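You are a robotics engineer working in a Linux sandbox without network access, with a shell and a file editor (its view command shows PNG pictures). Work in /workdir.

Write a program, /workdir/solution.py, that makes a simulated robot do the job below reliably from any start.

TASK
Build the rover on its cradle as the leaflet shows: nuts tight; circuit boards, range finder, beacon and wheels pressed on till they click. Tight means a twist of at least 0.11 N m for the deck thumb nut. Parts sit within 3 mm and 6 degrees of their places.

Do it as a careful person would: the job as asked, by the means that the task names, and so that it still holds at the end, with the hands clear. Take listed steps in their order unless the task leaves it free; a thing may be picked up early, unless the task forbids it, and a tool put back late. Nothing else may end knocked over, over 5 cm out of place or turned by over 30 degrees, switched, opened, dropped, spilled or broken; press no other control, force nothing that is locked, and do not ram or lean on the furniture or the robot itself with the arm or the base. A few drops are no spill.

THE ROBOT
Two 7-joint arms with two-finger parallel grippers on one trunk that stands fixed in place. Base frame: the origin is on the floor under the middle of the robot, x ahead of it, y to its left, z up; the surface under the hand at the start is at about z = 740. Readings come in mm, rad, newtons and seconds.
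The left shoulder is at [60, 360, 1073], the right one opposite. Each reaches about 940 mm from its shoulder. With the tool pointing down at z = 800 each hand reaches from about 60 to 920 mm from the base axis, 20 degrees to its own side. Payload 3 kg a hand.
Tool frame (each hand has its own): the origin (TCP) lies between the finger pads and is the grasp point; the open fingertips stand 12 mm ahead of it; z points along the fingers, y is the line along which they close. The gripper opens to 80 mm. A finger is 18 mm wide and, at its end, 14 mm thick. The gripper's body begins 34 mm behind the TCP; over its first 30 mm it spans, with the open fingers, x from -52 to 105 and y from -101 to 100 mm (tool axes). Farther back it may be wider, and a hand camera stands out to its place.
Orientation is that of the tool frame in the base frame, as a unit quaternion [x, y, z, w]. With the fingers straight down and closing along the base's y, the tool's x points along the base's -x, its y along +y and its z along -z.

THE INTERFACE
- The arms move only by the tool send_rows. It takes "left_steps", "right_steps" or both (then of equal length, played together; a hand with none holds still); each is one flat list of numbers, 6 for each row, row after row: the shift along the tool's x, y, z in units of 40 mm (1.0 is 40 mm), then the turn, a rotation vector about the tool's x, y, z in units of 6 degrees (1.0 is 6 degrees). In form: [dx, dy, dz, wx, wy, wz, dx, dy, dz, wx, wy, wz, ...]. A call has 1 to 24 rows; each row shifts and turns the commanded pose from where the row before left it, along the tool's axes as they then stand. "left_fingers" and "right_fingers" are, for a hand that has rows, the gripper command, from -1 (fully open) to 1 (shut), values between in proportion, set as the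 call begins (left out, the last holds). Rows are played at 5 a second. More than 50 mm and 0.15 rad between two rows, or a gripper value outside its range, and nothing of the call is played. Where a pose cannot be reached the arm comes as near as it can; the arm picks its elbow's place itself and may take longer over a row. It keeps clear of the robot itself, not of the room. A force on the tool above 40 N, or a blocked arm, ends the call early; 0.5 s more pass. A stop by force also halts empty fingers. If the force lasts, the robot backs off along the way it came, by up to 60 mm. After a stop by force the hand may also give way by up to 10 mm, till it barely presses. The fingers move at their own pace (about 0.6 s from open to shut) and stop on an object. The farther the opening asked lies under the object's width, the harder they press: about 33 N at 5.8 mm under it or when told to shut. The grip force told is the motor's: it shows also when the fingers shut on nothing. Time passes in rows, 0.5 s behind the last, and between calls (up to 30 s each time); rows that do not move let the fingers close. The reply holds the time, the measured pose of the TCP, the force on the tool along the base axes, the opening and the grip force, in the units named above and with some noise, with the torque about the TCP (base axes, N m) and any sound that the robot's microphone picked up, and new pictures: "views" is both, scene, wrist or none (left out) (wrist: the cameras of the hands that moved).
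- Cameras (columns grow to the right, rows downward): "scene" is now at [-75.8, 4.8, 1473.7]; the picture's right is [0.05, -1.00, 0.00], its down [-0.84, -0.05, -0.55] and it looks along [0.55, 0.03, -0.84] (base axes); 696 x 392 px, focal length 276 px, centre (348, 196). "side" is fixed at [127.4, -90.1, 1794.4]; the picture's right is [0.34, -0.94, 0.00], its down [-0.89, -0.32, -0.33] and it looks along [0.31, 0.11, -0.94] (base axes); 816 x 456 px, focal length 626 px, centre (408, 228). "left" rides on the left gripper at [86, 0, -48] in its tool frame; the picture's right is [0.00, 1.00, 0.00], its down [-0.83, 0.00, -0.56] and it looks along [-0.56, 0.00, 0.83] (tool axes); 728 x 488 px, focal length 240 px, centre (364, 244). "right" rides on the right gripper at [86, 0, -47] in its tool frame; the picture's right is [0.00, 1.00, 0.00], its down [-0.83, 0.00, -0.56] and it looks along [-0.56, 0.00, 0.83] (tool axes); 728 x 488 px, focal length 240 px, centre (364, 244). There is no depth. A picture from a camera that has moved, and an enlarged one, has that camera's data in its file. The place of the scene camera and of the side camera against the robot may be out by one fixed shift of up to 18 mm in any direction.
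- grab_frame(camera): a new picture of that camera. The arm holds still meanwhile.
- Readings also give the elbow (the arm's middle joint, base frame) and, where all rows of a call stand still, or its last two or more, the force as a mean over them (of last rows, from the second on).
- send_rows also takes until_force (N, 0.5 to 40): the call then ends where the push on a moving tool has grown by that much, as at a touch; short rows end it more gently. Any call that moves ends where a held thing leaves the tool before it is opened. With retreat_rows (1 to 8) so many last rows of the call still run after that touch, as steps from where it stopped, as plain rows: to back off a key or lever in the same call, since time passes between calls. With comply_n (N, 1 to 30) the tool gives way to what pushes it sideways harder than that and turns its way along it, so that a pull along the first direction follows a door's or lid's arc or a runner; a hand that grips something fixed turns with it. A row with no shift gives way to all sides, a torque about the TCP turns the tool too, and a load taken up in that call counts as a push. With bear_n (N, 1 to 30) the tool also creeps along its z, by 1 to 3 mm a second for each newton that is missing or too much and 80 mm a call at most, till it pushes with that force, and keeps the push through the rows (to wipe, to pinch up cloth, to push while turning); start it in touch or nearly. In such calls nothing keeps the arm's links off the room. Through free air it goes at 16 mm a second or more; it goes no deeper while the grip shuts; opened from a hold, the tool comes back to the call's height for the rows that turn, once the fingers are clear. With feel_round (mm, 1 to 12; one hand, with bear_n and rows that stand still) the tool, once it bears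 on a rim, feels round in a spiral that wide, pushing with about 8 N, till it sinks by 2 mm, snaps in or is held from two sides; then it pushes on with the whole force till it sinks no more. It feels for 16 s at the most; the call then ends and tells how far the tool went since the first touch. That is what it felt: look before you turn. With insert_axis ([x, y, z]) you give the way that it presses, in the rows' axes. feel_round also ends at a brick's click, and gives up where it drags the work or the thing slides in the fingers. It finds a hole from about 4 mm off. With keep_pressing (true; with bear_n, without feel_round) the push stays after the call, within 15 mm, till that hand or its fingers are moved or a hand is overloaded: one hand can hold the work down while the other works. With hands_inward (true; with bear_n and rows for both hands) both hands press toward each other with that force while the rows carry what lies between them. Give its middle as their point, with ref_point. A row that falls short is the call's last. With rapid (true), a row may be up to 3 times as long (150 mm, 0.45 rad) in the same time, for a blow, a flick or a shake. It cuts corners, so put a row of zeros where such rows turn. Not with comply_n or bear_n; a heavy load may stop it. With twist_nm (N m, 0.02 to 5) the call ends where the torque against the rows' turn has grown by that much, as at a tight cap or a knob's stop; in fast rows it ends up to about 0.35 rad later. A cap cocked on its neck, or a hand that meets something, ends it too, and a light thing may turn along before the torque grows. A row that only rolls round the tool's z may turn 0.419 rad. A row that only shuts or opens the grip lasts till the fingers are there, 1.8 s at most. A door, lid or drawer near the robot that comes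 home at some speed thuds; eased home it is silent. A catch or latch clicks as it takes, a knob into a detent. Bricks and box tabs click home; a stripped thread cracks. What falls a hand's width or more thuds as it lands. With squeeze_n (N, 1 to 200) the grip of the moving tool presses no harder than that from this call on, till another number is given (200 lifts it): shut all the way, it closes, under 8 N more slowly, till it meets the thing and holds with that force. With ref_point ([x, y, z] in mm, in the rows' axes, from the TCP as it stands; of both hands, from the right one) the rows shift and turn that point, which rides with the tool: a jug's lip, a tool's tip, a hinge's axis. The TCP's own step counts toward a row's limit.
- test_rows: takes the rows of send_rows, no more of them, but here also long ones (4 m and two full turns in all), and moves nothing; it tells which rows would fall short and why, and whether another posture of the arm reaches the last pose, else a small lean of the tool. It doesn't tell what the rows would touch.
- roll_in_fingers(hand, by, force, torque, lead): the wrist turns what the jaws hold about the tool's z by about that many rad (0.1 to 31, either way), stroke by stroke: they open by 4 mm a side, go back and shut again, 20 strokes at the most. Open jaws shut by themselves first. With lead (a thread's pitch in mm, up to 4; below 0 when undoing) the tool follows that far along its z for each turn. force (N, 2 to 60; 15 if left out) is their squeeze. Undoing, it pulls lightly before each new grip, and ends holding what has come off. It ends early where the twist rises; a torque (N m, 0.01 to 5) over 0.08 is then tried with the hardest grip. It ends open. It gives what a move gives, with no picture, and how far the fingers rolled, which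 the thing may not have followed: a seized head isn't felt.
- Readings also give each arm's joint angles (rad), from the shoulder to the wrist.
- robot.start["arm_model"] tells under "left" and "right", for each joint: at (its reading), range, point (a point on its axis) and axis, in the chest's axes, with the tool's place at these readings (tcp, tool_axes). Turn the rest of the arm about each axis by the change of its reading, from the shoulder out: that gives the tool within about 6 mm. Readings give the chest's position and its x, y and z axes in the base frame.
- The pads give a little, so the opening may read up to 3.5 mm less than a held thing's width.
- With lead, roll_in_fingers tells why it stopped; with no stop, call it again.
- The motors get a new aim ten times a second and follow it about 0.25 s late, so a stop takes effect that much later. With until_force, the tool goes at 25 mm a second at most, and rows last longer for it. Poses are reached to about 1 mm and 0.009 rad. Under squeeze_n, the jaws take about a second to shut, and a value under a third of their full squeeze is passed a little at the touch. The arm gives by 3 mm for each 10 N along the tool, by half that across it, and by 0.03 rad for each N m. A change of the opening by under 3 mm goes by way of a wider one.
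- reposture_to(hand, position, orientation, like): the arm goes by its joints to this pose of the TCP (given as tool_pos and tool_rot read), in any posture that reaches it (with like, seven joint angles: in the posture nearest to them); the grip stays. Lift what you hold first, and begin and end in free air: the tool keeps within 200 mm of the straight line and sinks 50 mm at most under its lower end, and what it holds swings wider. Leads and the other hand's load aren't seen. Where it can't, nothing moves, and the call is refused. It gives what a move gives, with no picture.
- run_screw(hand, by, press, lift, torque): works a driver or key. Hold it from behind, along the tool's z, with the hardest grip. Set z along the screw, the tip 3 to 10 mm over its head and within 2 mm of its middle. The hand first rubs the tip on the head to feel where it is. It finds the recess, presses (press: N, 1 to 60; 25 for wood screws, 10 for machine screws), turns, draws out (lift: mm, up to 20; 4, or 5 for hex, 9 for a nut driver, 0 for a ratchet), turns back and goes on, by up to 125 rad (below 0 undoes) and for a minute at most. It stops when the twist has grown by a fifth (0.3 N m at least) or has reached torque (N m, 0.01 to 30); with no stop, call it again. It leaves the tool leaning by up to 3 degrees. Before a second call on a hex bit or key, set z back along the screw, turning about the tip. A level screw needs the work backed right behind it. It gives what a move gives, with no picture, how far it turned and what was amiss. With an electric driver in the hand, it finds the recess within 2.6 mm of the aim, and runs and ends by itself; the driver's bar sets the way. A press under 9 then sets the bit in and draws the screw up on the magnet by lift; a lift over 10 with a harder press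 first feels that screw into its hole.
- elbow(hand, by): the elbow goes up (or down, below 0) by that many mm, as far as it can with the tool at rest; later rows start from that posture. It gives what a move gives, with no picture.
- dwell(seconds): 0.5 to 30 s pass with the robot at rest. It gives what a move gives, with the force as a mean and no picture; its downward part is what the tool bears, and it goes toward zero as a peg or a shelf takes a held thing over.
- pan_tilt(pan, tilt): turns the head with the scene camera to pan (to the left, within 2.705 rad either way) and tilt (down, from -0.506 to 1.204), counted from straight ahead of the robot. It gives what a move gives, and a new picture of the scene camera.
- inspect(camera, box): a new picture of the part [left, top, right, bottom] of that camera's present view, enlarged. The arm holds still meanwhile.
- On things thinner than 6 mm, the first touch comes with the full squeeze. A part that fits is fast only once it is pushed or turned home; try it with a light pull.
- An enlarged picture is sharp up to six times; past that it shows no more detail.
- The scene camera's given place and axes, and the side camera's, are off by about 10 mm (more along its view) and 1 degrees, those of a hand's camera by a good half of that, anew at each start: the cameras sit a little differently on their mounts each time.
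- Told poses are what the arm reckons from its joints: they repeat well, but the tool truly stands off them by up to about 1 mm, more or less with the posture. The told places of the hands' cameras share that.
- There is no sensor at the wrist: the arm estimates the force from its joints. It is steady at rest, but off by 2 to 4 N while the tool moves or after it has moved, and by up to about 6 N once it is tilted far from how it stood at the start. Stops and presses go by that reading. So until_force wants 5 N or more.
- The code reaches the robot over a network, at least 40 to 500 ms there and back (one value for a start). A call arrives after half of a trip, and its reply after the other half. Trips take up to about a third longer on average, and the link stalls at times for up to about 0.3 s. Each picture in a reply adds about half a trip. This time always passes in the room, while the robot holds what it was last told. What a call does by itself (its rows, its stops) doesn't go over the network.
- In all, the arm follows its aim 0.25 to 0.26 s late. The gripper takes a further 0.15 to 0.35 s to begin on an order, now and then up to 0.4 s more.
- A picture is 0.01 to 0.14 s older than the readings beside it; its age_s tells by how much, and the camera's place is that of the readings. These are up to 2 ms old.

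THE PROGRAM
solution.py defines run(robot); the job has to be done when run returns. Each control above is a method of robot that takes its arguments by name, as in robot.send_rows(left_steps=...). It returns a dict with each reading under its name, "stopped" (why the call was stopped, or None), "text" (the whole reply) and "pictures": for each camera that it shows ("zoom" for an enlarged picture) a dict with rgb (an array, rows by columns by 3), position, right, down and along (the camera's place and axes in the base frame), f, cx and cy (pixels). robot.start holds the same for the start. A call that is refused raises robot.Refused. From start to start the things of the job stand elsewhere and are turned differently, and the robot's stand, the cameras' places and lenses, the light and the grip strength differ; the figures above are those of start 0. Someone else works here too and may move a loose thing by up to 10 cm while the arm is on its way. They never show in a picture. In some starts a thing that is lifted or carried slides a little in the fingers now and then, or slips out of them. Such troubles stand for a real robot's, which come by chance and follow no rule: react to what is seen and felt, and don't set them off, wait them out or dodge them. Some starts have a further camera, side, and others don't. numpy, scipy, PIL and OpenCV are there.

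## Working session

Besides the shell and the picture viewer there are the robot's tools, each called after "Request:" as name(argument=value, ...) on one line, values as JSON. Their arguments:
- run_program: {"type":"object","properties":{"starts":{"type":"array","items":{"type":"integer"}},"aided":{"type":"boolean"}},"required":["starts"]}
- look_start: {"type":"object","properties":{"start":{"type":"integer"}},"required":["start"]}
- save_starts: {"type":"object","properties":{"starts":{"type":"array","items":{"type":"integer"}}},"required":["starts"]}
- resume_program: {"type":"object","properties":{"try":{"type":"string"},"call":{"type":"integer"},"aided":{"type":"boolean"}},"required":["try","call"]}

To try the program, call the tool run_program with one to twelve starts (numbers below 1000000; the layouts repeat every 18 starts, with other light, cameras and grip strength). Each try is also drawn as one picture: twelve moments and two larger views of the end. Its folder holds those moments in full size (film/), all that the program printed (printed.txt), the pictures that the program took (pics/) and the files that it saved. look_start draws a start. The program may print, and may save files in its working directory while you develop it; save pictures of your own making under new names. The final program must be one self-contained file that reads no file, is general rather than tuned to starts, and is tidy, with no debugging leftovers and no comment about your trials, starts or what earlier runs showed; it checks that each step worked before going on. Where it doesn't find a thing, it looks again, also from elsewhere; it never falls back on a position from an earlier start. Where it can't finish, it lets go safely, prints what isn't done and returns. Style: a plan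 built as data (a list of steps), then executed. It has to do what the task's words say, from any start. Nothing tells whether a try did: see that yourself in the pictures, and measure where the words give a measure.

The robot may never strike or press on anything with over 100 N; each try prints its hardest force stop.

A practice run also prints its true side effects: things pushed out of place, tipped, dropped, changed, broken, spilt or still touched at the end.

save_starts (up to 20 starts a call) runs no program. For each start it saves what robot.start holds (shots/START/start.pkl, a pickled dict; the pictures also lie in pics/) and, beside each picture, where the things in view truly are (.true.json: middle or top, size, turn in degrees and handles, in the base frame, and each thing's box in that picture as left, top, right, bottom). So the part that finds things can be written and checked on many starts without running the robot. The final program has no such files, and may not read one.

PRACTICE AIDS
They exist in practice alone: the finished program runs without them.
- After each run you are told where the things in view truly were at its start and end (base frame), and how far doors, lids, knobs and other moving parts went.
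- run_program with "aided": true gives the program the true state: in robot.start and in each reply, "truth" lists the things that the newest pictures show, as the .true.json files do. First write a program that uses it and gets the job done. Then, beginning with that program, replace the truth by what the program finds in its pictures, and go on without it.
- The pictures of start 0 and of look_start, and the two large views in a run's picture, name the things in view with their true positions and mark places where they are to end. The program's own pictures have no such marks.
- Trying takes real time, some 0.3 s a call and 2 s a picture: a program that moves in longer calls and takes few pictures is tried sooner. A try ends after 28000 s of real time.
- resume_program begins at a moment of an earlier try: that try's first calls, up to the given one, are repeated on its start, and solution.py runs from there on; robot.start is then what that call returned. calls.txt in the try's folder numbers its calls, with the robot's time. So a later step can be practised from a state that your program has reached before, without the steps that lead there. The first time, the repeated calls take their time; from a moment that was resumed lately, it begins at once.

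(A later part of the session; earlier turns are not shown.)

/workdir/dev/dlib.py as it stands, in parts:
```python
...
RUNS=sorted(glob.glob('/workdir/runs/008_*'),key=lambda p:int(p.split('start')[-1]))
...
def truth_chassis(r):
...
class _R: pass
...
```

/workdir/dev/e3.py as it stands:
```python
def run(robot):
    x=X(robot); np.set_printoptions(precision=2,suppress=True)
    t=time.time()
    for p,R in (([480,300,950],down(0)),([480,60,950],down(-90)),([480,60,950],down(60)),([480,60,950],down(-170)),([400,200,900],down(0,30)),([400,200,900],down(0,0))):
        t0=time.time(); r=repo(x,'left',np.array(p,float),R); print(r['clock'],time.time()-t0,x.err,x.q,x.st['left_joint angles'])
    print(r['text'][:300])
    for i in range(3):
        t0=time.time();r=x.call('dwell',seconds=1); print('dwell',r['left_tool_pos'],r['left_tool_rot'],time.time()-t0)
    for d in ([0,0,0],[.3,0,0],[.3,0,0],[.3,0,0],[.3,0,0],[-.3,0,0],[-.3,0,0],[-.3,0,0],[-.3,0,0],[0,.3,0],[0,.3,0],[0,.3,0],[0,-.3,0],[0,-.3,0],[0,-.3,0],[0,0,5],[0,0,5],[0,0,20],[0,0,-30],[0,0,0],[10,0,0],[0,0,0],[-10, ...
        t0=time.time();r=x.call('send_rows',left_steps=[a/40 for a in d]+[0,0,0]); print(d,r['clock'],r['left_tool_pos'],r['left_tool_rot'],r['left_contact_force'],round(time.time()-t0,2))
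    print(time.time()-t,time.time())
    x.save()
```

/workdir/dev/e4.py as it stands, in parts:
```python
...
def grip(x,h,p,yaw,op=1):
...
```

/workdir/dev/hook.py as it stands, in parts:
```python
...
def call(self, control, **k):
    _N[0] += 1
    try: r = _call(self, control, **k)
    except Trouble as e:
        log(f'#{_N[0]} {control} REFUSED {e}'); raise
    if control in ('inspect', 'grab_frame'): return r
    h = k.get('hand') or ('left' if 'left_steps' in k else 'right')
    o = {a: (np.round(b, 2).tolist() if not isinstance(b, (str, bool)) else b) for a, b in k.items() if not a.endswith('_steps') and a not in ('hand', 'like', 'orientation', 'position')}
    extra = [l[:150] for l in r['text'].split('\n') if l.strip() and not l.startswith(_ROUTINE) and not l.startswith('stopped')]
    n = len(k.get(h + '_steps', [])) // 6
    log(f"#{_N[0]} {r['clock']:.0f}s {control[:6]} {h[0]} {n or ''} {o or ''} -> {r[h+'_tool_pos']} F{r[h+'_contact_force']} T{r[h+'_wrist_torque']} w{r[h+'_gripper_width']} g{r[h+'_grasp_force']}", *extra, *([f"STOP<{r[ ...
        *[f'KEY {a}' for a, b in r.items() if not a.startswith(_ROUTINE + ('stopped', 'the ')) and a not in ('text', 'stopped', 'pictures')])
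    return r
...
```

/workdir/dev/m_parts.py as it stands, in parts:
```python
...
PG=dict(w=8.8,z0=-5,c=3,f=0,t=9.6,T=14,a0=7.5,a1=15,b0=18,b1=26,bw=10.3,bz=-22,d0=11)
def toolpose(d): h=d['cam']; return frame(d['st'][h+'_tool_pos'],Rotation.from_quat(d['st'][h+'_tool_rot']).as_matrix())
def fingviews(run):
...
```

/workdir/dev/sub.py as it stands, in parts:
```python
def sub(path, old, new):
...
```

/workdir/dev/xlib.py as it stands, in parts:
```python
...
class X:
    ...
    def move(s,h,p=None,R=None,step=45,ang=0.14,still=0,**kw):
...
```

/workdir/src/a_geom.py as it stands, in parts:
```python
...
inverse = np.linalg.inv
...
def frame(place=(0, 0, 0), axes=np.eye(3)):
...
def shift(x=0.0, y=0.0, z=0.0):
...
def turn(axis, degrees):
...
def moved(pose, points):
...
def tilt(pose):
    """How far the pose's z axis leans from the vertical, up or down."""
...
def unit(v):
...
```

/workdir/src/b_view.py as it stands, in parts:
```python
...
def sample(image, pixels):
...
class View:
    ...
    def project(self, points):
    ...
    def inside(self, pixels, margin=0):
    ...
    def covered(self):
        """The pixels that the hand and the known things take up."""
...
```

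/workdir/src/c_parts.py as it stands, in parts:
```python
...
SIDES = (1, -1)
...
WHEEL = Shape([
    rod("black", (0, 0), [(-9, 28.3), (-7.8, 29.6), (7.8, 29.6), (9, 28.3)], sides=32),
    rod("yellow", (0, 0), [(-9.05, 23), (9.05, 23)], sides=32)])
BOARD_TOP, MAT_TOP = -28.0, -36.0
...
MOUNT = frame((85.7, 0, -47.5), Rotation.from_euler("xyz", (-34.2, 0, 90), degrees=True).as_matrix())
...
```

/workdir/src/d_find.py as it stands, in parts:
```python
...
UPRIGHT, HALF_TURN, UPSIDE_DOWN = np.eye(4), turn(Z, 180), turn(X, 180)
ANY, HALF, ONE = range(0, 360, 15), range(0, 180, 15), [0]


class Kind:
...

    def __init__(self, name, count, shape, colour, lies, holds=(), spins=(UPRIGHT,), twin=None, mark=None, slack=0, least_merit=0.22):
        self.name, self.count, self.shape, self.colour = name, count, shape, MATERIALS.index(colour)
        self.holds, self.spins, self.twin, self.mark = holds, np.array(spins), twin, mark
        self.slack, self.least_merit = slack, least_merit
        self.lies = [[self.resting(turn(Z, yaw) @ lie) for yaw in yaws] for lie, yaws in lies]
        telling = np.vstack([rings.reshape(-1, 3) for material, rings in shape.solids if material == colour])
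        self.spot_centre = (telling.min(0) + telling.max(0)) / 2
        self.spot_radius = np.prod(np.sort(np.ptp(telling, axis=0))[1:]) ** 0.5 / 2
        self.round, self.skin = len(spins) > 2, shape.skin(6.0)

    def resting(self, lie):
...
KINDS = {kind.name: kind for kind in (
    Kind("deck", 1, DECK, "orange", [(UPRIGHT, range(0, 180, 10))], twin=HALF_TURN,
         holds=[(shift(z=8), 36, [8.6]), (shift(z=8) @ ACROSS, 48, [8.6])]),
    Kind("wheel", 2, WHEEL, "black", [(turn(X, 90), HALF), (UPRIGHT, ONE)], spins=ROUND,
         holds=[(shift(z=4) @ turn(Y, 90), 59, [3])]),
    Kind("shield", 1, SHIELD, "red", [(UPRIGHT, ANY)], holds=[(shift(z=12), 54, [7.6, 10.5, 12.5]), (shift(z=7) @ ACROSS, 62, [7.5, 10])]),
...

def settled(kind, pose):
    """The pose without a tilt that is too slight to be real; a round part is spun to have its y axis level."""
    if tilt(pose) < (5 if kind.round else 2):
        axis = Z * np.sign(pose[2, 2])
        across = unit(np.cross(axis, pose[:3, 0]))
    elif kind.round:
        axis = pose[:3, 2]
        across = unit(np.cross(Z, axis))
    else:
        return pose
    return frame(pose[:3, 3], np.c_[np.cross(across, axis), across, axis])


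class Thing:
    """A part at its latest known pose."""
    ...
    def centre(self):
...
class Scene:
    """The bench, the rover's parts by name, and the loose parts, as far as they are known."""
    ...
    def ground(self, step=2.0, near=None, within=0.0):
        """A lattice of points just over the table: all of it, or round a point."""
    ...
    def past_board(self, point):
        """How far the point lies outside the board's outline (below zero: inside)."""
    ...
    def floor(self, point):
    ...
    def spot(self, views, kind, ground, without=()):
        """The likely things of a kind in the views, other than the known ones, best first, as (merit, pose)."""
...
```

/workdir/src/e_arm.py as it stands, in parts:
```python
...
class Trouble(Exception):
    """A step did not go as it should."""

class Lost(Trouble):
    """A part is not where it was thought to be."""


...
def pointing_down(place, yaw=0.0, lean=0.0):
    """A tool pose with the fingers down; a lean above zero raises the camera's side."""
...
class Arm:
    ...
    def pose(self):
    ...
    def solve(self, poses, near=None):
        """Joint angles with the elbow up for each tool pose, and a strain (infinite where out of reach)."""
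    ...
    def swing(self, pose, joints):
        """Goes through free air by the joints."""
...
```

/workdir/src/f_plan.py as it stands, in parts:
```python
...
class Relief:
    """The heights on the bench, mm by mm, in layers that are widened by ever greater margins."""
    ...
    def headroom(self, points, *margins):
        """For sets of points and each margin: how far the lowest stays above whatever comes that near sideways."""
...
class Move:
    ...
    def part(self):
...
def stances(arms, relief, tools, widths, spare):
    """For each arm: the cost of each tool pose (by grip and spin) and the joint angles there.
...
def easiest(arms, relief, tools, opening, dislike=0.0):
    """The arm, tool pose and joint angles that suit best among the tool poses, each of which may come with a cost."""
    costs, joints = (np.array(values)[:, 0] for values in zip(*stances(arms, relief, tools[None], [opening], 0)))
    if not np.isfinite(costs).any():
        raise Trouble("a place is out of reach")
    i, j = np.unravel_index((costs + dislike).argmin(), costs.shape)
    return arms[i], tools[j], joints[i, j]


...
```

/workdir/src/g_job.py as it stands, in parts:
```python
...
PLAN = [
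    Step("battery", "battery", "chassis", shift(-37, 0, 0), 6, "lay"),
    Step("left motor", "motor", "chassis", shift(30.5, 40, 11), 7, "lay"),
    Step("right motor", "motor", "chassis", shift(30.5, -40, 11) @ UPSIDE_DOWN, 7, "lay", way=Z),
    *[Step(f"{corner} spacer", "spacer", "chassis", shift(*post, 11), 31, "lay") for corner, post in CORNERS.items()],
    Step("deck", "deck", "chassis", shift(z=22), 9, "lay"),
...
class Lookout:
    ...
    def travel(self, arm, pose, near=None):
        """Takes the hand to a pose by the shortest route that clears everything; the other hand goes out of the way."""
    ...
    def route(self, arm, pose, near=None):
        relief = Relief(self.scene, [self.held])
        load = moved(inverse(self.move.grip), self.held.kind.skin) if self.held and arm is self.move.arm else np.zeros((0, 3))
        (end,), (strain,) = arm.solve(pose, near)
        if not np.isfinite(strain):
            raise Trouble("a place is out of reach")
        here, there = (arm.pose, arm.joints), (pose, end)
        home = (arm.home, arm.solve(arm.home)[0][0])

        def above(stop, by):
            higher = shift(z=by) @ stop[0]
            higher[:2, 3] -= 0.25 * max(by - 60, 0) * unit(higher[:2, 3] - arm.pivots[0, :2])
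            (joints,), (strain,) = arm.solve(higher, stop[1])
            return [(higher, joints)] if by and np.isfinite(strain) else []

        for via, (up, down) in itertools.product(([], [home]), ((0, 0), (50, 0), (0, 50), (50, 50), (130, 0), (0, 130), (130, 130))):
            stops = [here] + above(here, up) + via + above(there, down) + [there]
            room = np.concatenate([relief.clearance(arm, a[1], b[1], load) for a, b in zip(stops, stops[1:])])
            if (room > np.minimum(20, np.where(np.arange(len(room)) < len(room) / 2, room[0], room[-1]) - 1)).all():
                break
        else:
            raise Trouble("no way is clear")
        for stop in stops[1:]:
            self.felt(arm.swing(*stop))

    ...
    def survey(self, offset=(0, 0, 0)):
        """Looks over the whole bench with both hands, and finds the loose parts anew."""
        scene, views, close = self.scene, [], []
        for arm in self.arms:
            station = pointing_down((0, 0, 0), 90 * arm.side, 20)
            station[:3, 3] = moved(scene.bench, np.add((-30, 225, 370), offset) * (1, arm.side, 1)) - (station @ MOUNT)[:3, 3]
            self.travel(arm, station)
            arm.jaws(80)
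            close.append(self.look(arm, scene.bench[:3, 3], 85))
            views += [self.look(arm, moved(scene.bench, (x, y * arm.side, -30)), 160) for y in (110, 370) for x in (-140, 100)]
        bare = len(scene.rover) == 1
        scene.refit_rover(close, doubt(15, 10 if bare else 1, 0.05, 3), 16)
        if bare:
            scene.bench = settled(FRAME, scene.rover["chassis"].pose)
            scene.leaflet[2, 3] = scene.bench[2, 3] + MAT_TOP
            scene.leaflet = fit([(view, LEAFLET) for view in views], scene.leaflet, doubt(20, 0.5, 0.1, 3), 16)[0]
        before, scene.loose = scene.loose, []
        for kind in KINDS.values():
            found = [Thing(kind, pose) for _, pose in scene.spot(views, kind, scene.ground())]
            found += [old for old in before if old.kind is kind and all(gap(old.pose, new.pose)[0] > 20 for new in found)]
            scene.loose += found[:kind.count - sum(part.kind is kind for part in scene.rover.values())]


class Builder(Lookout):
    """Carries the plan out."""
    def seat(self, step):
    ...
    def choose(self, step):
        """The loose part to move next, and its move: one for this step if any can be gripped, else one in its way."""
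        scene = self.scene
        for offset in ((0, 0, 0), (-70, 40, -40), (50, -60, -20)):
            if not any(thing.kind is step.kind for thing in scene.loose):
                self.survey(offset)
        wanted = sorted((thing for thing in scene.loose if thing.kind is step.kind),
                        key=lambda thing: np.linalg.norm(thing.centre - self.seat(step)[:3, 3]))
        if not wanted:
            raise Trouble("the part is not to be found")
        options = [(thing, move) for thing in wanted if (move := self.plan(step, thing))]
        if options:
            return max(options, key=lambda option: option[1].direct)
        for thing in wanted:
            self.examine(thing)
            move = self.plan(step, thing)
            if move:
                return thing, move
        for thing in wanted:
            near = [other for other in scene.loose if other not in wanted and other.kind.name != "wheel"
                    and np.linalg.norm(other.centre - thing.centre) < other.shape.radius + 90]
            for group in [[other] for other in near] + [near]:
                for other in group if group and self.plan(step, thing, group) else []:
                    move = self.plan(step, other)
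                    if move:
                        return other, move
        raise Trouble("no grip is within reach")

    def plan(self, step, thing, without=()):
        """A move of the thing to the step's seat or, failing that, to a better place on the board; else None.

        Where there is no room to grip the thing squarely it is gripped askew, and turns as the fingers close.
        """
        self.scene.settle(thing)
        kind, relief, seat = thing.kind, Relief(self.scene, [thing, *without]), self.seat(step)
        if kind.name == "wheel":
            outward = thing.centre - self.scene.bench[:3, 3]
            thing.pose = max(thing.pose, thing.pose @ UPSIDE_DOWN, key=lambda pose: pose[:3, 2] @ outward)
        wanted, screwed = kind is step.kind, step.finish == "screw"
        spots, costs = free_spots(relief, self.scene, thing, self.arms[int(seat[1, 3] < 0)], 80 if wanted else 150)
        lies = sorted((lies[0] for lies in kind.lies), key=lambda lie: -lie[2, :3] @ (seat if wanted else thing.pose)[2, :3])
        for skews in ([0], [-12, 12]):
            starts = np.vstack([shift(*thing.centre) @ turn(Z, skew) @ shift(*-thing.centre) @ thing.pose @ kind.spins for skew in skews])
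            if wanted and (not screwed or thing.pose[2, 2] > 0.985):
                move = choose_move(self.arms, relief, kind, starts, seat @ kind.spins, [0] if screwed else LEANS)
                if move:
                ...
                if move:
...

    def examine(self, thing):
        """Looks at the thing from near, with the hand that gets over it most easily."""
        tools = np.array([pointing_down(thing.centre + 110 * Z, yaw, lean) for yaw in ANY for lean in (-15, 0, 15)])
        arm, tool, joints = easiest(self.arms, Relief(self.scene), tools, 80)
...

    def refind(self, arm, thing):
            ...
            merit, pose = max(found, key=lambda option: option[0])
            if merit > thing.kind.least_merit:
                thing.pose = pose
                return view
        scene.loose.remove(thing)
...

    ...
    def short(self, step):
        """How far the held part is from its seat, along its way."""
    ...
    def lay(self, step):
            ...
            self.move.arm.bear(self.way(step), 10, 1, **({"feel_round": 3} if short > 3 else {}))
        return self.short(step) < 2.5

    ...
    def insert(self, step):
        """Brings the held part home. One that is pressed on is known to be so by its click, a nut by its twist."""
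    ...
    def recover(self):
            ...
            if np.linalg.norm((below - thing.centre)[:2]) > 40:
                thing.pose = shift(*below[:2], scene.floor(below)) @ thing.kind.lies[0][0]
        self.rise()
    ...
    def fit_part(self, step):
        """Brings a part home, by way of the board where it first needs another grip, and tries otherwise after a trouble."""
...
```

```bash
cd /workdir; cp -r src src_old5; cat src/a_geom.py; cat dev/sub.py; cat dev/t_plan.py
```

```text
import contextlib
import itertools

import cv2
import numpy as np
from scipy.spatial.transform import Rotation

cv2.setNumThreads(1)

# ----------------------------------------------------------------------------
# Frames and solids (mm and degrees; a pose is a 4 x 4 matrix)
# ----------------------------------------------------------------------------

X, Y, Z = np.eye(3)
inverse = np.linalg.inv
MATERIALS = ["wood", "mat", "black", "yellow", "orange", "red", "green", "blue", "white", "shade", "metal", "hole"]
MAT, WHITE, SHADE, METAL = (MATERIALS.index(name) for name in ("mat", "white", "shade", "metal"))


def frame(place=(0, 0, 0), axes=np.eye(3)):
    pose = np.eye(4)
    pose[:3, :3], pose[:3, 3] = axes, place
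    return pose


def shift(x=0.0, y=0.0, z=0.0):
    return frame((x, y, z))


def turn(axis, degrees):
    return frame(axes=Rotation.from_rotvec(np.radians(degrees) * np.asarray(axis, float)).as_matrix())


def moved(pose, points):
    return np.asarray(points) @ pose[:3, :3].T + pose[:3, 3]


def carried(poses, points):
    """The points as each of many poses moves them."""
    return points @ poses[:, :3, :3].transpose(0, 2, 1) + poses[:, None, :3, 3]


def nudged(pose, twist):
    """The pose shifted by twist[:3] and turned about its own origin by twist[3:] (rad)."""
    return frame(pose[:3, 3] + twist[:3], Rotation.from_rotvec(twist[3:]).as_matrix() @ pose[:3, :3])


def twist_between(a, b):
    return np.r_[b[:3, 3] - a[:3, 3], Rotation.from_matrix(b[:3, :3] @ a[:3, :3].T).as_rotvec()]


def gap(a, b):
    """Distance and angle between two poses."""
    twist = twist_between(a, b)
    return np.linalg.norm(twist[:3]), np.degrees(np.linalg.norm(twist[3:]))


def tilt(pose):
    """How far the pose's z axis leans from the vertical, up or down."""
    return np.degrees(np.arccos(np.minimum(np.abs(pose[..., 2, 2]), 1)))


def unit(v):
    return v / np.maximum(np.linalg.norm(v, axis=-1, keepdims=True), 1e-9)


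def lattice(xs, ys):
    return np.stack(np.meshgrid(xs, ys), -1)


def loft(material, rings, axis):
    """A convex solid through rings given as (outline, height along the axis)."""
    points = np.array([np.c_[outline, np.full(len(outline), height)] for outline, height in rings], float)
    return material, np.roll(points, axis + 1, axis=2)


def block(material, x, y, z, axis=2, radius=0.0, bevel=0.0):
    """A box between the given limits, rounded about one axis and bevelled at that axis's ends."""
    (a0, a1), (b0, b1), (low, high) = np.roll([sorted(x), sorted(y), sorted(z)], -axis - 1, axis=0)

    def outline(inset):
        r = max(radius - inset, 0.05) if radius else 0
        k = inset + r
        corners = [(a1 - k, b1 - k), (a0 + k, b1 - k), (a0 + k, b0 + k), (a1 - k, b0 + k)]
        steps = np.linspace(0, 90, 5 if radius > 2.5 else 2) if radius else [0]
        return [(a + r * np.cos(t), b + r * np.sin(t))
                for i, (a, b) in enumerate(corners) for t in np.radians(90 * i + np.array(steps))]

    levels = [(bevel, low), (0, low + bevel), (0, high - bevel), (bevel, high)] if bevel else [(0, low), (0, high)]
    return loft(material, [(outline(inset), height) for inset, height in levels], axis)


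def rod(material, centre, profile, axis=2, sides=24):
    """A turned solid; the profile lists (height, radius) with rising height."""
    t = np.arange(sides) * 2 * np.pi / sides
    circle = np.c_[np.cos(t), np.sin(t)]
    return loft(material, [(np.add(centre, r * circle), height) for height, r in profile], axis)


def placed(pose, solids):
    return [(material, moved(pose, rings)) for material, rings in solids]


class Shape:
    """A union of convex solids, with what is needed to cast rays at it and to find its edges."""

    def __init__(self, solids):
        self.solids = solids
        normals, offsets, materials, ends, faces, self.first = [], [], [], [], [], []
        for material, rings in solids:
            m, n, _ = rings.shape
            ahead = np.roll(rings, -1, axis=1)
            sides = unit(np.cross(ahead[:-1] - rings[:-1], rings[1:] - rings[:-1])).reshape(-1, 3)
            up = unit(np.cross(rings[0], ahead[0]).sum(0))
            normal = np.vstack([sides, -up, up])
            base = len(materials)
            self.first.append(base)
            normals.append(normal)
            offsets.append((rings.reshape(-1, 3) @ normal.T).max(0))
            materials += [MATERIALS.index(material)] * len(normal)
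            band = base + np.arange((m - 1) * n).reshape(m - 1, n)
            stack = np.vstack([np.full(n, base + len(sides)), band, np.full(n, base + len(sides) + 1)])
            ends += [np.stack([rings, ahead], 2).reshape(-1, 2, 3), np.stack([rings[:-1], rings[1:]], 2).reshape(-1, 2, 3)]
            faces += [np.stack([stack[:-1], stack[1:]], 2).reshape(-1, 2),
                      np.stack([np.roll(band, 1, axis=1), band], 2).reshape(-1, 2)]
        self.normals, self.offsets = np.vstack(normals), np.concatenate(offsets)
        self.materials, self.ends, self.faces = np.array(materials), np.vstack(ends), np.vstack(faces)
        self.sharp = (self.normals[self.faces[:, 0]] * self.normals[self.faces[:, 1]]).sum(1) < 0.85
        self.spans = list(zip(self.first, self.first[1:] + [len(materials)]))
        self.hulls = [rings.reshape(-1, 3) for _, rings in solids]
        self.corners = np.vstack(self.hulls)
        self.low, self.high = self.corners.min(0), self.corners.max(0)
        self.middle, self.radius = (self.low + self.high) / 2, np.linalg.norm(self.high - self.low) / 2
        self.centres = np.array([hull.mean(0) for hull in self.hulls])
        self.radii = np.array([np.linalg.norm(hull - hull.mean(0), axis=1).max() for hull in self.hulls])

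    def cast(self, origin, rays):
        """For unit rays from one origin: the distance to the first face hit, and that face (-1: none)."""
        depth, face = np.full(len(rays), np.inf), np.full(len(rays), -1)
        toward = self.centres - origin
        passing = (toward @ rays.T).clip(0) ** 2 >= ((toward ** 2).sum(1) - self.radii ** 2)[:, None]
        for solid in np.flatnonzero(passing.any(1)):
            (a, b), near = self.spans[solid], np.flatnonzero(passing[solid])
            slope = rays[near] @ self.normals[a:b].T
            slope[np.abs(slope) < 1e-9] = 1e-9
            t = (self.offsets[a:b] - self.normals[a:b] @ origin) / slope
            enter = np.where(slope < 0, t, -np.inf)
            which = enter.argmax(1)
            enter = enter[np.arange(len(near)), which]
            hit = (enter > 0) & (enter < np.where(slope > 0, t, np.inf).min(1)) & (enter < depth[near])
            depth[near[hit]], face[near[hit]] = enter[hit], a + which[hit]
        return depth, face

    def looks(self, faces, pose):
        """The material that each face shows (-1: no face). White counts as shade unless it faces up."""
        material = np.where(faces >= 0, self.materials[faces], -1)
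        return np.where((material == WHITE) & (self.normals[faces] @ pose[2, :3] < 0.5), SHADE, material)

    def distance(self, points):
        """Roughly how far each point lies outside the shape (below zero: inside)."""
        return np.maximum.reduceat(points @ self.normals.T - self.offsets, self.first, axis=1).min(1)

    def skin(self, spacing):
        """Points spread over the surface, edges and corners included."""
        found = []
        for _, rings in self.solids:
            middles = rings.mean(1, keepdims=True) + np.zeros_like(rings)
            mesh = np.concatenate([middles[:1], rings, middles[-1:]])
            mesh = np.concatenate([mesh, mesh[:, :1]], 1)
            for axis in (0, 1):
                lengths = np.linalg.norm(np.diff(mesh, axis=axis), axis=2).max(1 - axis)
                at = np.concatenate([i + np.arange(0, 1, spacing / max(d, spacing)) for i, d in enumerate(lengths)])
                at = np.r_[at, len(lengths)]
                mesh = np.apply_along_axis(lambda line: np.interp(at, np.arange(len(line)), line), axis, mesh)
            found.append(mesh.reshape(-1, 3))
        points = np.vstack(found)
        points = points[np.argsort(-np.linalg.norm(points - self.middle, axis=1))]
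        return points[np.unique(np.round(points / spacing * 1.3), axis=0, return_index=True)[1]]

    def outline(self, eye, spacing):
        """Points along the silhouettes and creases as seen from the eye, with the edges' directions."""
        front = (self.normals @ eye > self.offsets)[self.faces]
        ends = self.ends[(front[:, 0] != front[:, 1]) | (front[:, 0] & self.sharp)]
        step = ends[:, 1] - ends[:, 0]
        length = np.linalg.norm(np.cross(step, unit(ends[:, 0] - eye)), axis=1) + 1e-9
        total = np.cumsum(length)
        at = np.arange(spacing / 2, total[-1], max(spacing, total[-1] / 1500))
        i = np.searchsorted(total, at)
        return ends[i, 1] - step[i] * ((total[i] - at) / length[i])[:, None], unit(step[i])
def sub(path, old, new):
    s = open(path).read()
    assert s.count(old) == 1, (path, s.count(old), old[:70])
    open(path, 'w').write(s.replace(old, new))
exec(open('/workdir/dev/dlib.py').read())
L=pickle.load(open('dev/labels.pkl','rb'))
CODE=dict(D='deck',W='wheel',S='shield',B='battery',C='controller',M='motor',b='beacon',F='finder',n='nut',s='spacer')
class R: pass
ims=[]
def diag(b,th):
    kind=th.kind; rel=Relief(b.scene,[th]); out=[]
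    for hold,w,ds in kind.holds:
        for flip,lean,d in itertools.product((UPRIGHT,HALF_TURN),LEANS,ds):
            T=th.pose@kind.spins@hold@flip@turn(Y,180+lean)@shift(z=-d); T=T[np.isfinite(slant(T))]
            if not len(T): continue
            f=rel.headroom(carried(T,finger_points(w,w+PICK_SPARE)),1)[0]; h=rel.headroom(carried(T,HAND_POINTS),6)[0]
            out+=[(min(a-.6,(c-4)/3),a,c,lean,d,w,t) for a,c,t in zip(f,h,T)]
    out.sort(key=lambda o:-o[0])
    for o in out[:2]: print('      f %.1f h %.1f lean %d d %.1f w %d'%o[1:6],pstr(o[6]),[round(a.solve(o[6])[1][0],1) for a in b.arms])
    i,j=(th.centre[:2]-rel.corner).astype(int); im=((Relief(b.scene).layers[1][i-130:i+130,j-130:j+130]-735)*3).clip(0,255).astype(np.uint8); im=cv2.applyColorMap(im,cv2.COLORMAP_TURBO)
    for p in moved(out[0][6],np.vstack([finger_points(out[0][5]+10),HAND_POINTS[HAND_POINTS[:,2]>-60]])): cv2.circle(im,(int(p[1]-rel.corner[1]-j+130),int(p[0]-rel.corner[0]-i+130)),0,(255,255,255))
    im=np.ascontiguousarray(im[::-1,::-1]); cv2.putText(im,f'{k} {kind.name}',(0,12),0,.5,(255,255,255)); cv2.imwrite(f'v/diag_{k}_{kind.name}.png',im)
for k in sys.argv[1:]:
    r=f'/workdir/runs/008_start{k}'; rb=R(); rb.start=pickle.load(open('shots/0/start.pkl','rb')); b=Builder(rb); b.examine=lambda t: print('  (examine)')
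    C=truth_chassis(r); b.scene=sc=Scene(C); sc.leaflet=fit([(loadview(f'{r}/my/home_{a}',mounts()[r,a]),LEAFLET) for a in('left','right')],sc.leaflet,doubt(20,.5,.1,3),40)[0]
    sc.loose=[Thing(KINDS[CODE[c]],p) for c,p,t in L[r]]+[Thing(KINDS['wheel'],C@shift(60,150*s,2)@turn(X,90)) for s in SIDES]
    print('start',k,C[:3,3])
    for st in PLAN:
        th=[t for t in sc.loose if t.kind is st.kind]
        if not th: print('  missing',st.name); sc.rover[st.name]=Thing(st.kind,b.seat(st)); continue
        th=min(th,key=lambda t:np.linalg.norm(t.centre-b.seat(st)[:3,3]))
        for i in range(3):
            t0=time.time()
            try: th,m=b.choose(st); d=m.direct
            except Trouble as e: print('  FAIL',st.name,e,pstr(th.pose)); diag(b,th); break
            a,c=m.start@m.grip,m.goal@m.grip
            if len(sys.argv)==2 or not d or tilt(c)>14 or time.time()-t0>3 or m.taking>2.5: print(f'  {st.name:18} {th.kind.name} {m.arm.name[0]} {d} c{m.taking:.1f} skew{gap(th.kind.aligned(th.pose,m.start),m.start)[1]:.0f} w{m.width} take {a[:3,3].round()} t{tilt(a):.0f} leave {c[:3,3].round()} t{tilt(c):.0f} cam {np.degrees(np.arctan2(c[1,0],c[0,0])):.0f} {time.time()-t0:.1f}s')
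            th.pose=m.goal
            if st.kind.slack and 5<tilt(th.pose)<25: th.pose=shift(*th.pose[:2,3],C[2,3]+BOARD_TOP)
            if d: break
        th=th if th.kind is st.kind else [t for t in sc.loose if t.kind is st.kind][0]; th.pose=b.seat(st); sc.loose.remove(th); sc.rover[st.name]=th
```

```bash
cd /workdir; python3 - <<'EOF'
exec(open('dev/sub.py').read())
G,D,F='src/g_job.py','src/d_find.py','src/f_plan.py'
# examine: any lean, and no failure when out of reach
sub(F,'''    """The arm, tool pose and joint angles that suit best among the tool poses, each of which may come with a cost."""
    costs, joints = (np.array(values)[:, 0] for values in zip(*stances(arms, relief, tools[None], [opening], 0)))
    if not np.isfinite(costs).any():
        raise Trouble("a place is out of reach")
''','''    """The arm, tool pose and joint angles that suit best among the tool poses, each of which may come with a cost."""
    costs, joints = (np.array(values)[:, :, 0] for values in zip(*stances(arms, relief, tools[:, None], [opening] * len(tools), 0)))
    if not np.isfinite(costs).any():
        raise OutOfReach("a place is out of reach")
''')
sub('src/e_arm.py','''class Lost(Trouble):''','''class OutOfReach(Trouble):
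    """No posture of the arm brings the hand to a pose."""


class Lost(Trouble):''')
sub(G,'''            raise Trouble("a place is out of reach")''','''            raise OutOfReach("a place is out of reach")''')
sub(G,'''            self.examine(thing)
            move''','''            with contextlib.suppress(OutOfReach):
                self.examine(thing)
            move''')
sub(G,'''[pointing_down(thing.centre + 110 * Z, yaw, lean) for yaw in ANY for lean in (-15, 0, 15)]''',
      '''[pointing_down(thing.centre, yaw, lean) @ shift(z=-110) for yaw in ANY for lean in range(-45, 46, 15)]''')
# lay
sub(G,'''        return self.short(step) < 2.5''','''        return self.short(step) < step.depth / 2''')
# wheel side
sub(D,'''holds=[(shift(z=4) @ turn(Y, 90), 59, [3])]),''','''holds=[(shift(z=z) @ turn(Y, 90), 59, [3]) for z in (4, -4)]),''')
sub(D,'''def settled(kind, pose):''','''def facing(view, wheel, outward):
    """A wheel's pose with z to the side that has spokes; where the view does not tell, z is taken to point outward."""
    wheel = max(wheel, wheel @ UPSIDE_DOWN, key=lambda pose: pose[:3, 2] @ outward)
    eye, angles = unit(moved(inverse(wheel), view.camera[:3, 3])), np.radians(range(0, 360, 3))
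    rays = np.c_[np.cos(angles), np.sin(angles)][:, None] * np.arange(10, 19)[:, None]
    pixels = view.project(moved(wheel, np.insert(rays, 2, 8.5 * np.sign(eye[2]), axis=2)))
    seen = view.inside(pixels) & (sample(view.covered(), pixels) == 0)
    ring = np.where(seen, sample(view.tones, pixels).mean(2), np.nan).mean(1)
    ripple = np.abs(np.roll(ring, 2) + np.roll(ring, -2) - 2 * ring)
    if abs(eye[2]) < 0.3 or np.isnan(ripple).mean() > 0.4 or (np.nanmean(ripple) > 0.028) == (eye[2] > 0):
        return wheel
    return wheel @ UPSIDE_DOWN


def settled(kind, pose):''')
sub(G,'''        if kind.name == "wheel":
            outward = thing.centre - self.scene.bench[:3, 3]
            thing.pose = max(thing.pose, thing.pose @ UPSIDE_DOWN, key=lambda pose: pose[:3, 2] @ outward)
''','')
sub(G,'''            if merit > thing.kind.least_merit:
                thing.pose = pose
''','''            if merit > LEAST_MERIT:
                thing.pose = facing(view, pose, was[:3, 2]) if shape is WHEEL else pose
''')
sub(G,'''            found = [Thing(kind, pose) for _, pose in scene.spot(views, kind, scene.ground())]
''','''            poses = [pose for _, pose in scene.spot(views, kind, scene.ground())]
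            found = [Thing(kind, facing(views[0], pose, (pose - scene.bench)[:3, 3]) if kind.shape is WHEEL else pose) for pose in poses]
''')
sub(D,'least_merit=0.22):','least_merit=LEAST_MERIT):')
sub(D,'''ANY, HALF, ONE = range(0, 360, 15), range(0, 180, 15), [0]
''','''ANY, HALF, ONE = range(0, 360, 15), range(0, 180, 15), [0]
LEAST_MERIT = 0.22
''')
sub(G,'''        lies = sorted((lies[0] for lies in kind.lies), key=lambda lie: -lie[2, :3] @ (seat if wanted else thing.pose)[2, :3])
''','''        ups = ((seat if wanted else thing.pose) @ kind.spins)[:, 2, :3]
        lies = sorted((lies[0] for lies in kind.lies), key=lambda lie: -(ups @ lie[2, :3]).max())
''')
EOF
grep -n "ups\b" src/*.py
```

```text
src/g_job.py:191:        ups = ((seat if wanted else thing.pose) @ kind.spins)[:, 2, :3]
src/g_job.py:192:        lies = sorted((lies[0] for lies in kind.lies), key=lambda lie: -(ups @ lie[2, :3]).max())
```

```bash
cd /workdir; python3 - <<'EOF'
exec(open('dev/sub.py').read())
G,D,F='src/g_job.py','src/d_find.py','src/f_plan.py'
s=open(D).read(); a=s.index('def facing('); b=s.index('def settled(')
s=s[:a]+'''def facing(wheel, outward):
    """A wheel's pose with its z, which runs to the side with the spokes, roughly along the outward direction."""
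    return max(wheel, wheel @ UPSIDE_DOWN, key=lambda pose: pose[:3, 2] @ outward)


def wrong_way_round(view, wheel):
    """Whether the view shows a plain disc on the side where the wheel should have spokes, or spokes on the other."""
    eye, angles = unit(moved(inverse(wheel), view.camera[:3, 3])), np.radians(range(0, 360, 3))
    rays = np.c_[np.cos(angles), np.sin(angles)][:, None] * np.arange(10, 19)[:, None]
    pixels = view.project(moved(wheel, np.insert(rays, 2, 8.5 * np.sign(eye[2]), axis=2)))
    seen = view.inside(pixels) & (sample(view.covered(), pixels) == 0)
    ring = np.where(seen, sample(view.tones, pixels).mean(2), np.nan).mean(1)
    ripple = np.abs(np.roll(ring, 2) + np.roll(ring, -2) - 2 * ring)
    return abs(eye[2]) > 0.3 and np.isnan(ripple).mean() < 0.4 and (np.nanmean(ripple) > 0.028) != (eye[2] > 0)


'''+s[b:]
open(D,'w').write(s)
sub(G,'''                thing.pose = facing(view, pose, was[:3, 2]) if shape is WHEEL else pose
''','''                thing.pose = facing(pose, was[:3, 2]) if shape is WHEEL else pose
                if shape is WHEEL and wrong_way_round(view, thing.pose):
                    thing.pose = thing.pose @ UPSIDE_DOWN
''')
sub(G,'facing(views[0], pose, (pose','facing(pose, (pose')
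sub(G,'''shift(*below[:2], scene.floor(below)) @ thing.kind.lies[0][0]''','''shift(*below[:2], scene.floor(below)) @ thing.kind.resting(frame(axes=move.part[:3, :3]))''')
EOF
cat dev/layouts.py | head -40; python3 - <<'EOF'
import pickle,numpy as np
from scipy.spatial.transform import Rotation
np.set_printoptions(precision=0,suppress=True,linewidth=200)
L=pickle.load(open('/workdir/dev/labels.pkl','rb'))
import sys
sys.argv=['x']
exec(open('/workdir/dev/dlib.py').read())
np.set_printoptions(precision=0,suppress=True,linewidth=200)
seen=set()
for r in RUNS:
    k=int(r.split('start')[-1])%18
    if k in seen: continue
    seen.add(k); C=truth_chassis(r)
    print(k,C[:2,3],' '.join(f"{c}{(p[:3,3]-C[:3,3]).round().astype(int).tolist()}".replace(' ','')+(f't{tilt(p):.0f}' if tilt(p)>4 else '') for c,p,t in sorted(L[r],key=lambda x:x[0])))
EOF
```

```text
import json,glob,numpy as np
SH={'gear motor':'M','battery pack':'B','deck spacer':'s','deck thumb nut':'n','rover deck':'D','rover controller':'C','motor shield':'S','range finder':'F','rover beacon':'b'}
def layout(n):
    out=[]
    for f in glob.glob(f'/workdir/shots/{n}/pics/*.true.json'):
        for t in json.load(open(f))['things']:
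            if t['name'] in SH and not any(o['name']==t['name'] and o['centre']==t['centre'] for o in out): out.append(t)
    return sorted(out,key=lambda t:(list(SH).index(t['name']),-t['centre'][1]))
if __name__=='__main__':
  for n in range(18):
    print(n,' '.join(f"{SH[t['name']]}({t['centre'][0]:.0f},{t['centre'][1]:.0f},{t['centre'][2]-700:.0f}"+(f" y{t['yaw']:.0f}" if SH[t['name']] in 'DCSF' or (SH[t['name']] in 'sn' and t['tilt']>3) else '')+(f" t{t['tilt']}" if t['tilt']>0 and t['name']!='gear motor' else '')+')' for t in layout(n)))
0 [480.   0.] B[-3,-233,-29] C[-47,-436,-37] D[10,262,-20] F[-207,364,-36] M[-49,148,-18] M[-48,-148,-18] S[-191,-134,-31] b[-85,97,-29] n[-226,-28,-36] n[-129,-88,-28] n[12,-102,-29] n[97,-347,-27]t89 s[-162,351,-30]t90 s[116,346,-22] s[-100,305,-17] s[-158,301,-17]
2 [ 630. -150.] B[125,-318,-29]t10 C[-142,-411,-36] D[10,262,-20] F[-137,254,-22]t90 M[-49,149,-18] M[-48,-148,-18] S[19,-353,-32]t10 b[-198,-94,-30] n[-227,53,-36] n[-96,-248,-28] n[-41,-250,-27] n[-199,-276,-29] s[53,385,-25] s[-228,149,-23] s[-222,-30,-24] s[-78,-110,-18]
3 [680.   0.] B[37,-383,-38] C[63,-222,-28] D[70,304,-21]t9 F[-147,-70,-25] M[-49,149,-18] M[-49,-148,-17] S[-203,-297,-31]t18 b[-181,-168,-28] n[-55,-199,-28] n[-218,-242,-37] n[156,-286,-36] n[-56,-385,-39] s[-76,352,-27]t90 s[-182,299,-15] s[-222,175,-24] s[-198,-9,-19]
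7 [630.   0.] B[35,-271,-29] C[183,-307,-36] D[64,292,-19] F[-56,-254,-28] M[-48,148,-18] M[-49,-149,-17] S[21,-392,-37] b[-183,-92,-29] n[-124,16,-26] n[-85,-79,-28] n[-223,-245,-37] n[-112,-365,-36] s[-152,384,-24] s[-60,224,-14] s[-214,4,-33]t89 s[136,-14,-23]
10 [630.   0.] B[149,-315,-31]t7 C[9,-381,-33]t7 D[6,274,-20] F[-193,-113,-28] M[-48,149,-18] M[-48,-148,-18] S[-124,-384,-37] b[-100,-112,-27] n[-148,119,-31] n[-17,110,-29] n[-59,86,-29] n[10,-274,-28] s[134,188,-29]t89 s[53,110,-18] s[-115,93,-19] s[110,68,-13]
12 [530. -50.] B[92,-216,-29] C[-158,-114,-28] D[9,261,-20] F[-216,8,-35] M[-48,148,-17] M[-49,-149,-18] S[104,-324,-29]t15 b[-107,-211,-28] n[80,85,-28] n[-106,-348,-27]t90 n[-201,-406,-36] n[-97,-430,-36] s[-227,254,-24] s[108,179,-12] s[-118,139,-17] s[-124,48,-15]
13 [530.   0.] B[124,-286,-29]t11 C[-133,-432,-37] D[79,300,-24]t9 F[-50,-264,-29] M[-49,149,-18] M[-49,-149,-18] S[-40,-346,-31]t13 b[-64,241,-28] n[-206,104,-35]t27 n[16,87,-28] n[-198,-195,-28] n[-183,-265,-28] s[-83,366,-24] s[-107,297,-18] s[-188,157,-16] s[-131,132,-18]
15 [580.   0.] B[-83,-388,-36] C[-194,-226,-28] D[10,262,-20] F[-206,-24,-27]t90 M[-49,149,-18] M[-48,-149,-16] S[-11,-261,-28] b[-80,-206,-29] n[-27,-78,-29] n[-138,-100,-28] n[30,-101,-29] n[31,-194,-28] s[-191,326,-16] s[-106,259,-18] s[108,107,-16] s[65,77,-17]
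16 [580. -50.] B[-21,-228,-29] C[-168,-201,-28] D[9,262,-19] F[54,-92,-29] M[-49,149,-18] M[-49,-148,-18] S[-114,-453,-36] b[-130,107,-28] n[-206,52,-34]t20 n[-123,17,-28] n[-190,-131,-28] n[64,-347,-26]t90 s[-231,254,-24] s[-29,116,-17] s[133,82,-29]t89 s[-193,-51,-17]
1 [680. -50.] B[-3,-207,-29] C[-128,-415,-37] D[10,262,-20] F[-95,93,-30] M[-49,149,-17] M[-48,-149,-18] S[-147,-45,-26] b[-127,261,-28] n[-198,-159,-28] n[67,-210,-29] n[-197,-234,-28] n[-47,-379,-39] s[-192,378,-24] s[-135,152,-16] s[132,58,-24] s[-217,-52,-26]
4 [ 530. -150.] B[62,-304,-29] C[-190,-244,-29] D[83,296,-24]t9 F[-128,92,-29] M[-49,148,-17] M[-48,-148,-19] S[-73,-356,-33]t9 b[-183,196,-29] n[20,-79,-27] n[80,-92,-28] n[-123,-106,-28] n[-79,-427,-34] s[-174,157,-16] s[-216,140,-21] s[-48,106,-17] s[-211,-58,-24]
8 [580. -50.] B[20,-239,-29] C[21,-386,-37] D[26,280,-21] F[-4,-98,-29] M[-49,149,-17] M[-48,-148,-17] S[-78,-296,-28] b[-188,244,-29] n[-82,91,-28] n[-211,-115,-37] n[-191,-191,-28] n[-173,-239,-30] s[-138,352,-24] s[110,179,-18] s[-211,55,-25] s[-212,29,-30]t89
```

```bash
cd /workdir; cat > dev/t_rand.py <<'EOF'
# kinematic dry run on random layouts: t_rand.py first last [flat]
exec(open('/workdir/dev/dlib.py').read())
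START=pickle.load(open('/workdir/shots/0/start.pkl','rb'))
NOTES=[]; PICKS=[]; VERB=os.environ.get('V')
def put(arm,pose,joints):
    r=arm.link.readings; r[arm.name+'_tool_pos']=pose[:3,3].copy(); r[arm.name+'_tool_rot']=Rotation.from_matrix(pose[:3,:3]).as_quat(); r[arm.name+'_joint angles']=joints
    return {'stopped':None}
Arm.swing=put
def glide(self,pose,stride=25,**k):
    lim=self.limits; self.limits=lim-[[.1,.1,.1,.4,.1,.25,.1],[-.1]*7]
    (j,),(s,)=self.solve(pose,self.joints); self.limits=lim
    if not np.isfinite(s): NOTES.append(f'glide? {self.name} {pose[:3,3].round()} t{tilt(pose):.0f} q{j.round(1)}')
    return put(self,pose,j)
Arm.glide=glide
def jaws(self,o): self.link.readings[self.name+'_gripper_width']=min(o,80) or B.move.width-.5
Arm.jaws=jaws; Arm.bear=lambda *a,**k:None
Builder.look=lambda *a,**k:None; Scene.refit=lambda *a,**k:1.0; belied=lambda *a:False
Builder.sight=Builder.check_grip=Builder.check_seated=lambda *a:None
Builder.lay=Builder.press=Builder.screw=lambda *a:True
def refind(self,arm,thing): thing.pose=shift(*RNG.normal(0,.3,2),0)@thing.pose
Builder.refind=refind
def survey(self,offset=(0,0,0)):
    for arm in self.arms:
        st=pointing_down((0,0,0),90*arm.side,20); st[:3,3]=moved(self.scene.bench,np.add((-30,225,370),offset)*(1,arm.side,1))-(st@MOUNT)[:3,3]; self.travel(arm,st); arm.jaws(80)
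Builder.survey=survey
_sd=Builder.set_down
def set_down(self,goal,joints):
    th=self.held; _sd(self,goal,joints); th.pose=goal
    if th.kind.slack and 5<tilt(goal)<25: th.pose=shift(*goal[:2,3],self.scene.bench[2,3]+BOARD_TOP)@th.kind.resting(UPRIGHT if goal[2,2]>0 else UPSIDE_DOWN)
Builder.set_down=set_down
_pk=Builder.pick
def pick(self,step):
    _pk(self,step); m=self.move; PICKS.append(self.held.kind.name)
    if VERB: a,c=m.start@m.grip,m.goal@m.grip; print(f'    {step.name:18} {self.held.kind.name} {m.arm.name[0]} {m.direct} w{m.width} grip {m.grip[:3,3].round(1)} take {a[:3,3].round()} t{tilt(a):.0f} leave {c[:3,3].round()} t{tilt(c):.0f}')
Builder.pick=pick
_ti=Trouble.__init__
def ti(self,*a): NOTES.append('!'+a[0]); _ti(self,*a)
Trouble.__init__=ti
def make(seed,flat):
    global RNG
    RNG=rng=np.random.default_rng(seed); C=shift(rng.choice([480,530,580,630,680]),rng.choice([0,0,-50,-150]),775.8); sc=Scene(C); K=KINDS
    sc.loose=[Thing(K['deck'],C@shift(10,262,-18))]+[Thing(K['motor'],C@shift(-49,148*s,-17)@(UPRIGHT if s>0 else UPSIDE_DOWN)) for s in SIDES]
    def drop(kind,lie,box):
        rel=Relief(sc); sk=kind.skin
        for _ in range(3000):
            p=C@shift(rng.uniform(*box[0]),rng.uniform(*box[1]),0)@turn(Z,rng.uniform(0,360))@kind.resting(lie); pts=moved(p,sk); pb=sc.past_board(pts)
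            if pb.min()<1 and pb.max()>-1 or moved(inverse(C),pts)[:,0].min()<-238: continue
            p=shift(z=BOARD_TOP if pb.max()<0 else MAT_TOP)@p
            if rel.headroom(moved(p,sk)[None],4)[0,0]>-.1: sc.loose.append(Thing(kind,p)); return
        raise SystemError
    for s in SIDES:
        if rng.random()<flat: drop(K['wheel'],[UPRIGHT,UPSIDE_DOWN,turn(X,90)][rng.integers(3)],((-20,140),sorted((s*70,s*230))))
        else: sc.loose.append(Thing(K['wheel'],C@shift(60,150*s,2)@turn(X,-90*s)))
    def lie(*o): return o[rng.choice(len(o)//2,p=o[1::2])*2]
    for n in ('battery','controller','shield'): drop(K[n],UPRIGHT,((-200,180),(-450,-40)))
    drop(K['finder'],lie(UPRIGHT,.76,turn(Y,90),.12,turn(Y,-85),.12),((-220,60),(-270,370)))
    drop(K['beacon'],lie(turn(Y,93),1.),((-200,-60),(-220,270))) if rng.random()<.2 else None
    if not any(t.kind is K['beacon'] for t in sc.loose): drop(K['beacon'],UPRIGHT,((-200,-60),(-220,270)))
    for _ in range(4): drop(K['nut'],lie(UPRIGHT,.87,turn(Y,90),.1,UPSIDE_DOWN,.03),((-228,160),(-430,120)))
    for _ in range(4): drop(K['spacer'],lie(UPRIGHT,.85,turn(Y,90),.15),((-230,140),(-110,390)))
    return sc
if __name__=='__main__':
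  for seed in range(int(sys.argv[1]),int(sys.argv[2])+1):
    rb=_R(); rb.start=START; B=Builder(rb); B.scene=make(seed,float((sys.argv+[0])[3])); t0=time.process_time(); res='ok'; out=[]; PICKS.clear()
    for a in B.arms: a.swing(a.home,a.solve(a.home)[0][0])
    for st in PLAN:
        NOTES.clear(); n=len(PICKS)
        try: B.fit_part(st)
        except Trouble as e:
            res='FAIL'; th=[t for t in B.scene.loose if t.kind is st.kind][0]
            out.append(f'   FAIL {st.name} {e} at {(th.centre-B.scene.bench[:3,3]).round()} abs {th.centre.round()} t{tilt(th.pose):.0f} z{th.pose[2,2]:.0f} near {[(o.kind.name,round(np.linalg.norm(o.centre-th.centre))) for o in B.scene.loose if o is not th and np.linalg.norm(o.centre-th.centre)<110]} picks {PICKS[n:]}')
            B.scene.loose.remove(th); th.pose=B.seat(st); B.scene.rover[st.name]=th; B.held=None
            for a in B.arms: a.swing(a.home,a.solve(a.home)[0][0])
            continue
        if NOTES or len(PICKS)-n>3: out.append(f'   {st.name} picks {PICKS[n:]} {list(dict.fromkeys(NOTES))[:3]}')
    print(seed,res,B.scene.bench[:2,3],'picks',len(PICKS),f'{time.process_time()-t0:.0f}s',*['\n'+o for o in out],flush=True)
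EOF
timeout 550 python3 dev/t_rand.py 0 5 0.5 & timeout 550 python3 dev/t_rand.py 6 11 0.5 > v/r2.txt; wait; cat v/r2.txt
```

```text
0 ok [680. -50.] picks 21 26s
1 ok [580. -50.] picks 21 25s
2 FAIL [680.   0.] picks 20 48s 
   FAIL right wheel no grip is within reach at [ 42.  99. -19.] abs [722.  99. 757.] t0 z-1 near [] picks []
3 FAIL [680.   0.] picks 20 235s 
   FAIL front right spacer no grip is within reach at [ 23.  73. -17.] abs [703.  73. 759.] t0 z1 near [('wheel', 40)] picks []
4 FAIL [ 630. -150.] picks 17 56s 
   FAIL shield no grip is within reach at [ 164. -305.  -31.] abs [ 794. -455.  745.] t0 z1 near [] picks []
5 ok [ 630. -150.] picks 22 25s 
   front right nut picks ['nut', 'nut', 'nut', 'nut', 'nut'] []
6 ok [580. -50.] picks 20 27s
7 ok [680. -50.] picks 21 31s
8 FAIL [630.   0.] picks 17 38s 
   FAIL right wheel no grip is within reach at [  39. -212.  -19.] abs [ 669. -212.  757.] t0 z-1 near [] picks []
9 ok [ 580. -150.] picks 21 29s
10 ok [ 630. -150.] picks 18 19s
11 FAIL [480.   0.] picks 17 96s 
   FAIL left wheel no grip is within reach at [-16.  94. -19.] abs [464.  94. 757.] t0 z-1 near [] picks [] 
   FAIL right wheel no grip is within reach at [  26. -208.  -19.] abs [ 506. -208.  757.] t0 z-1 near [] picks []
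```

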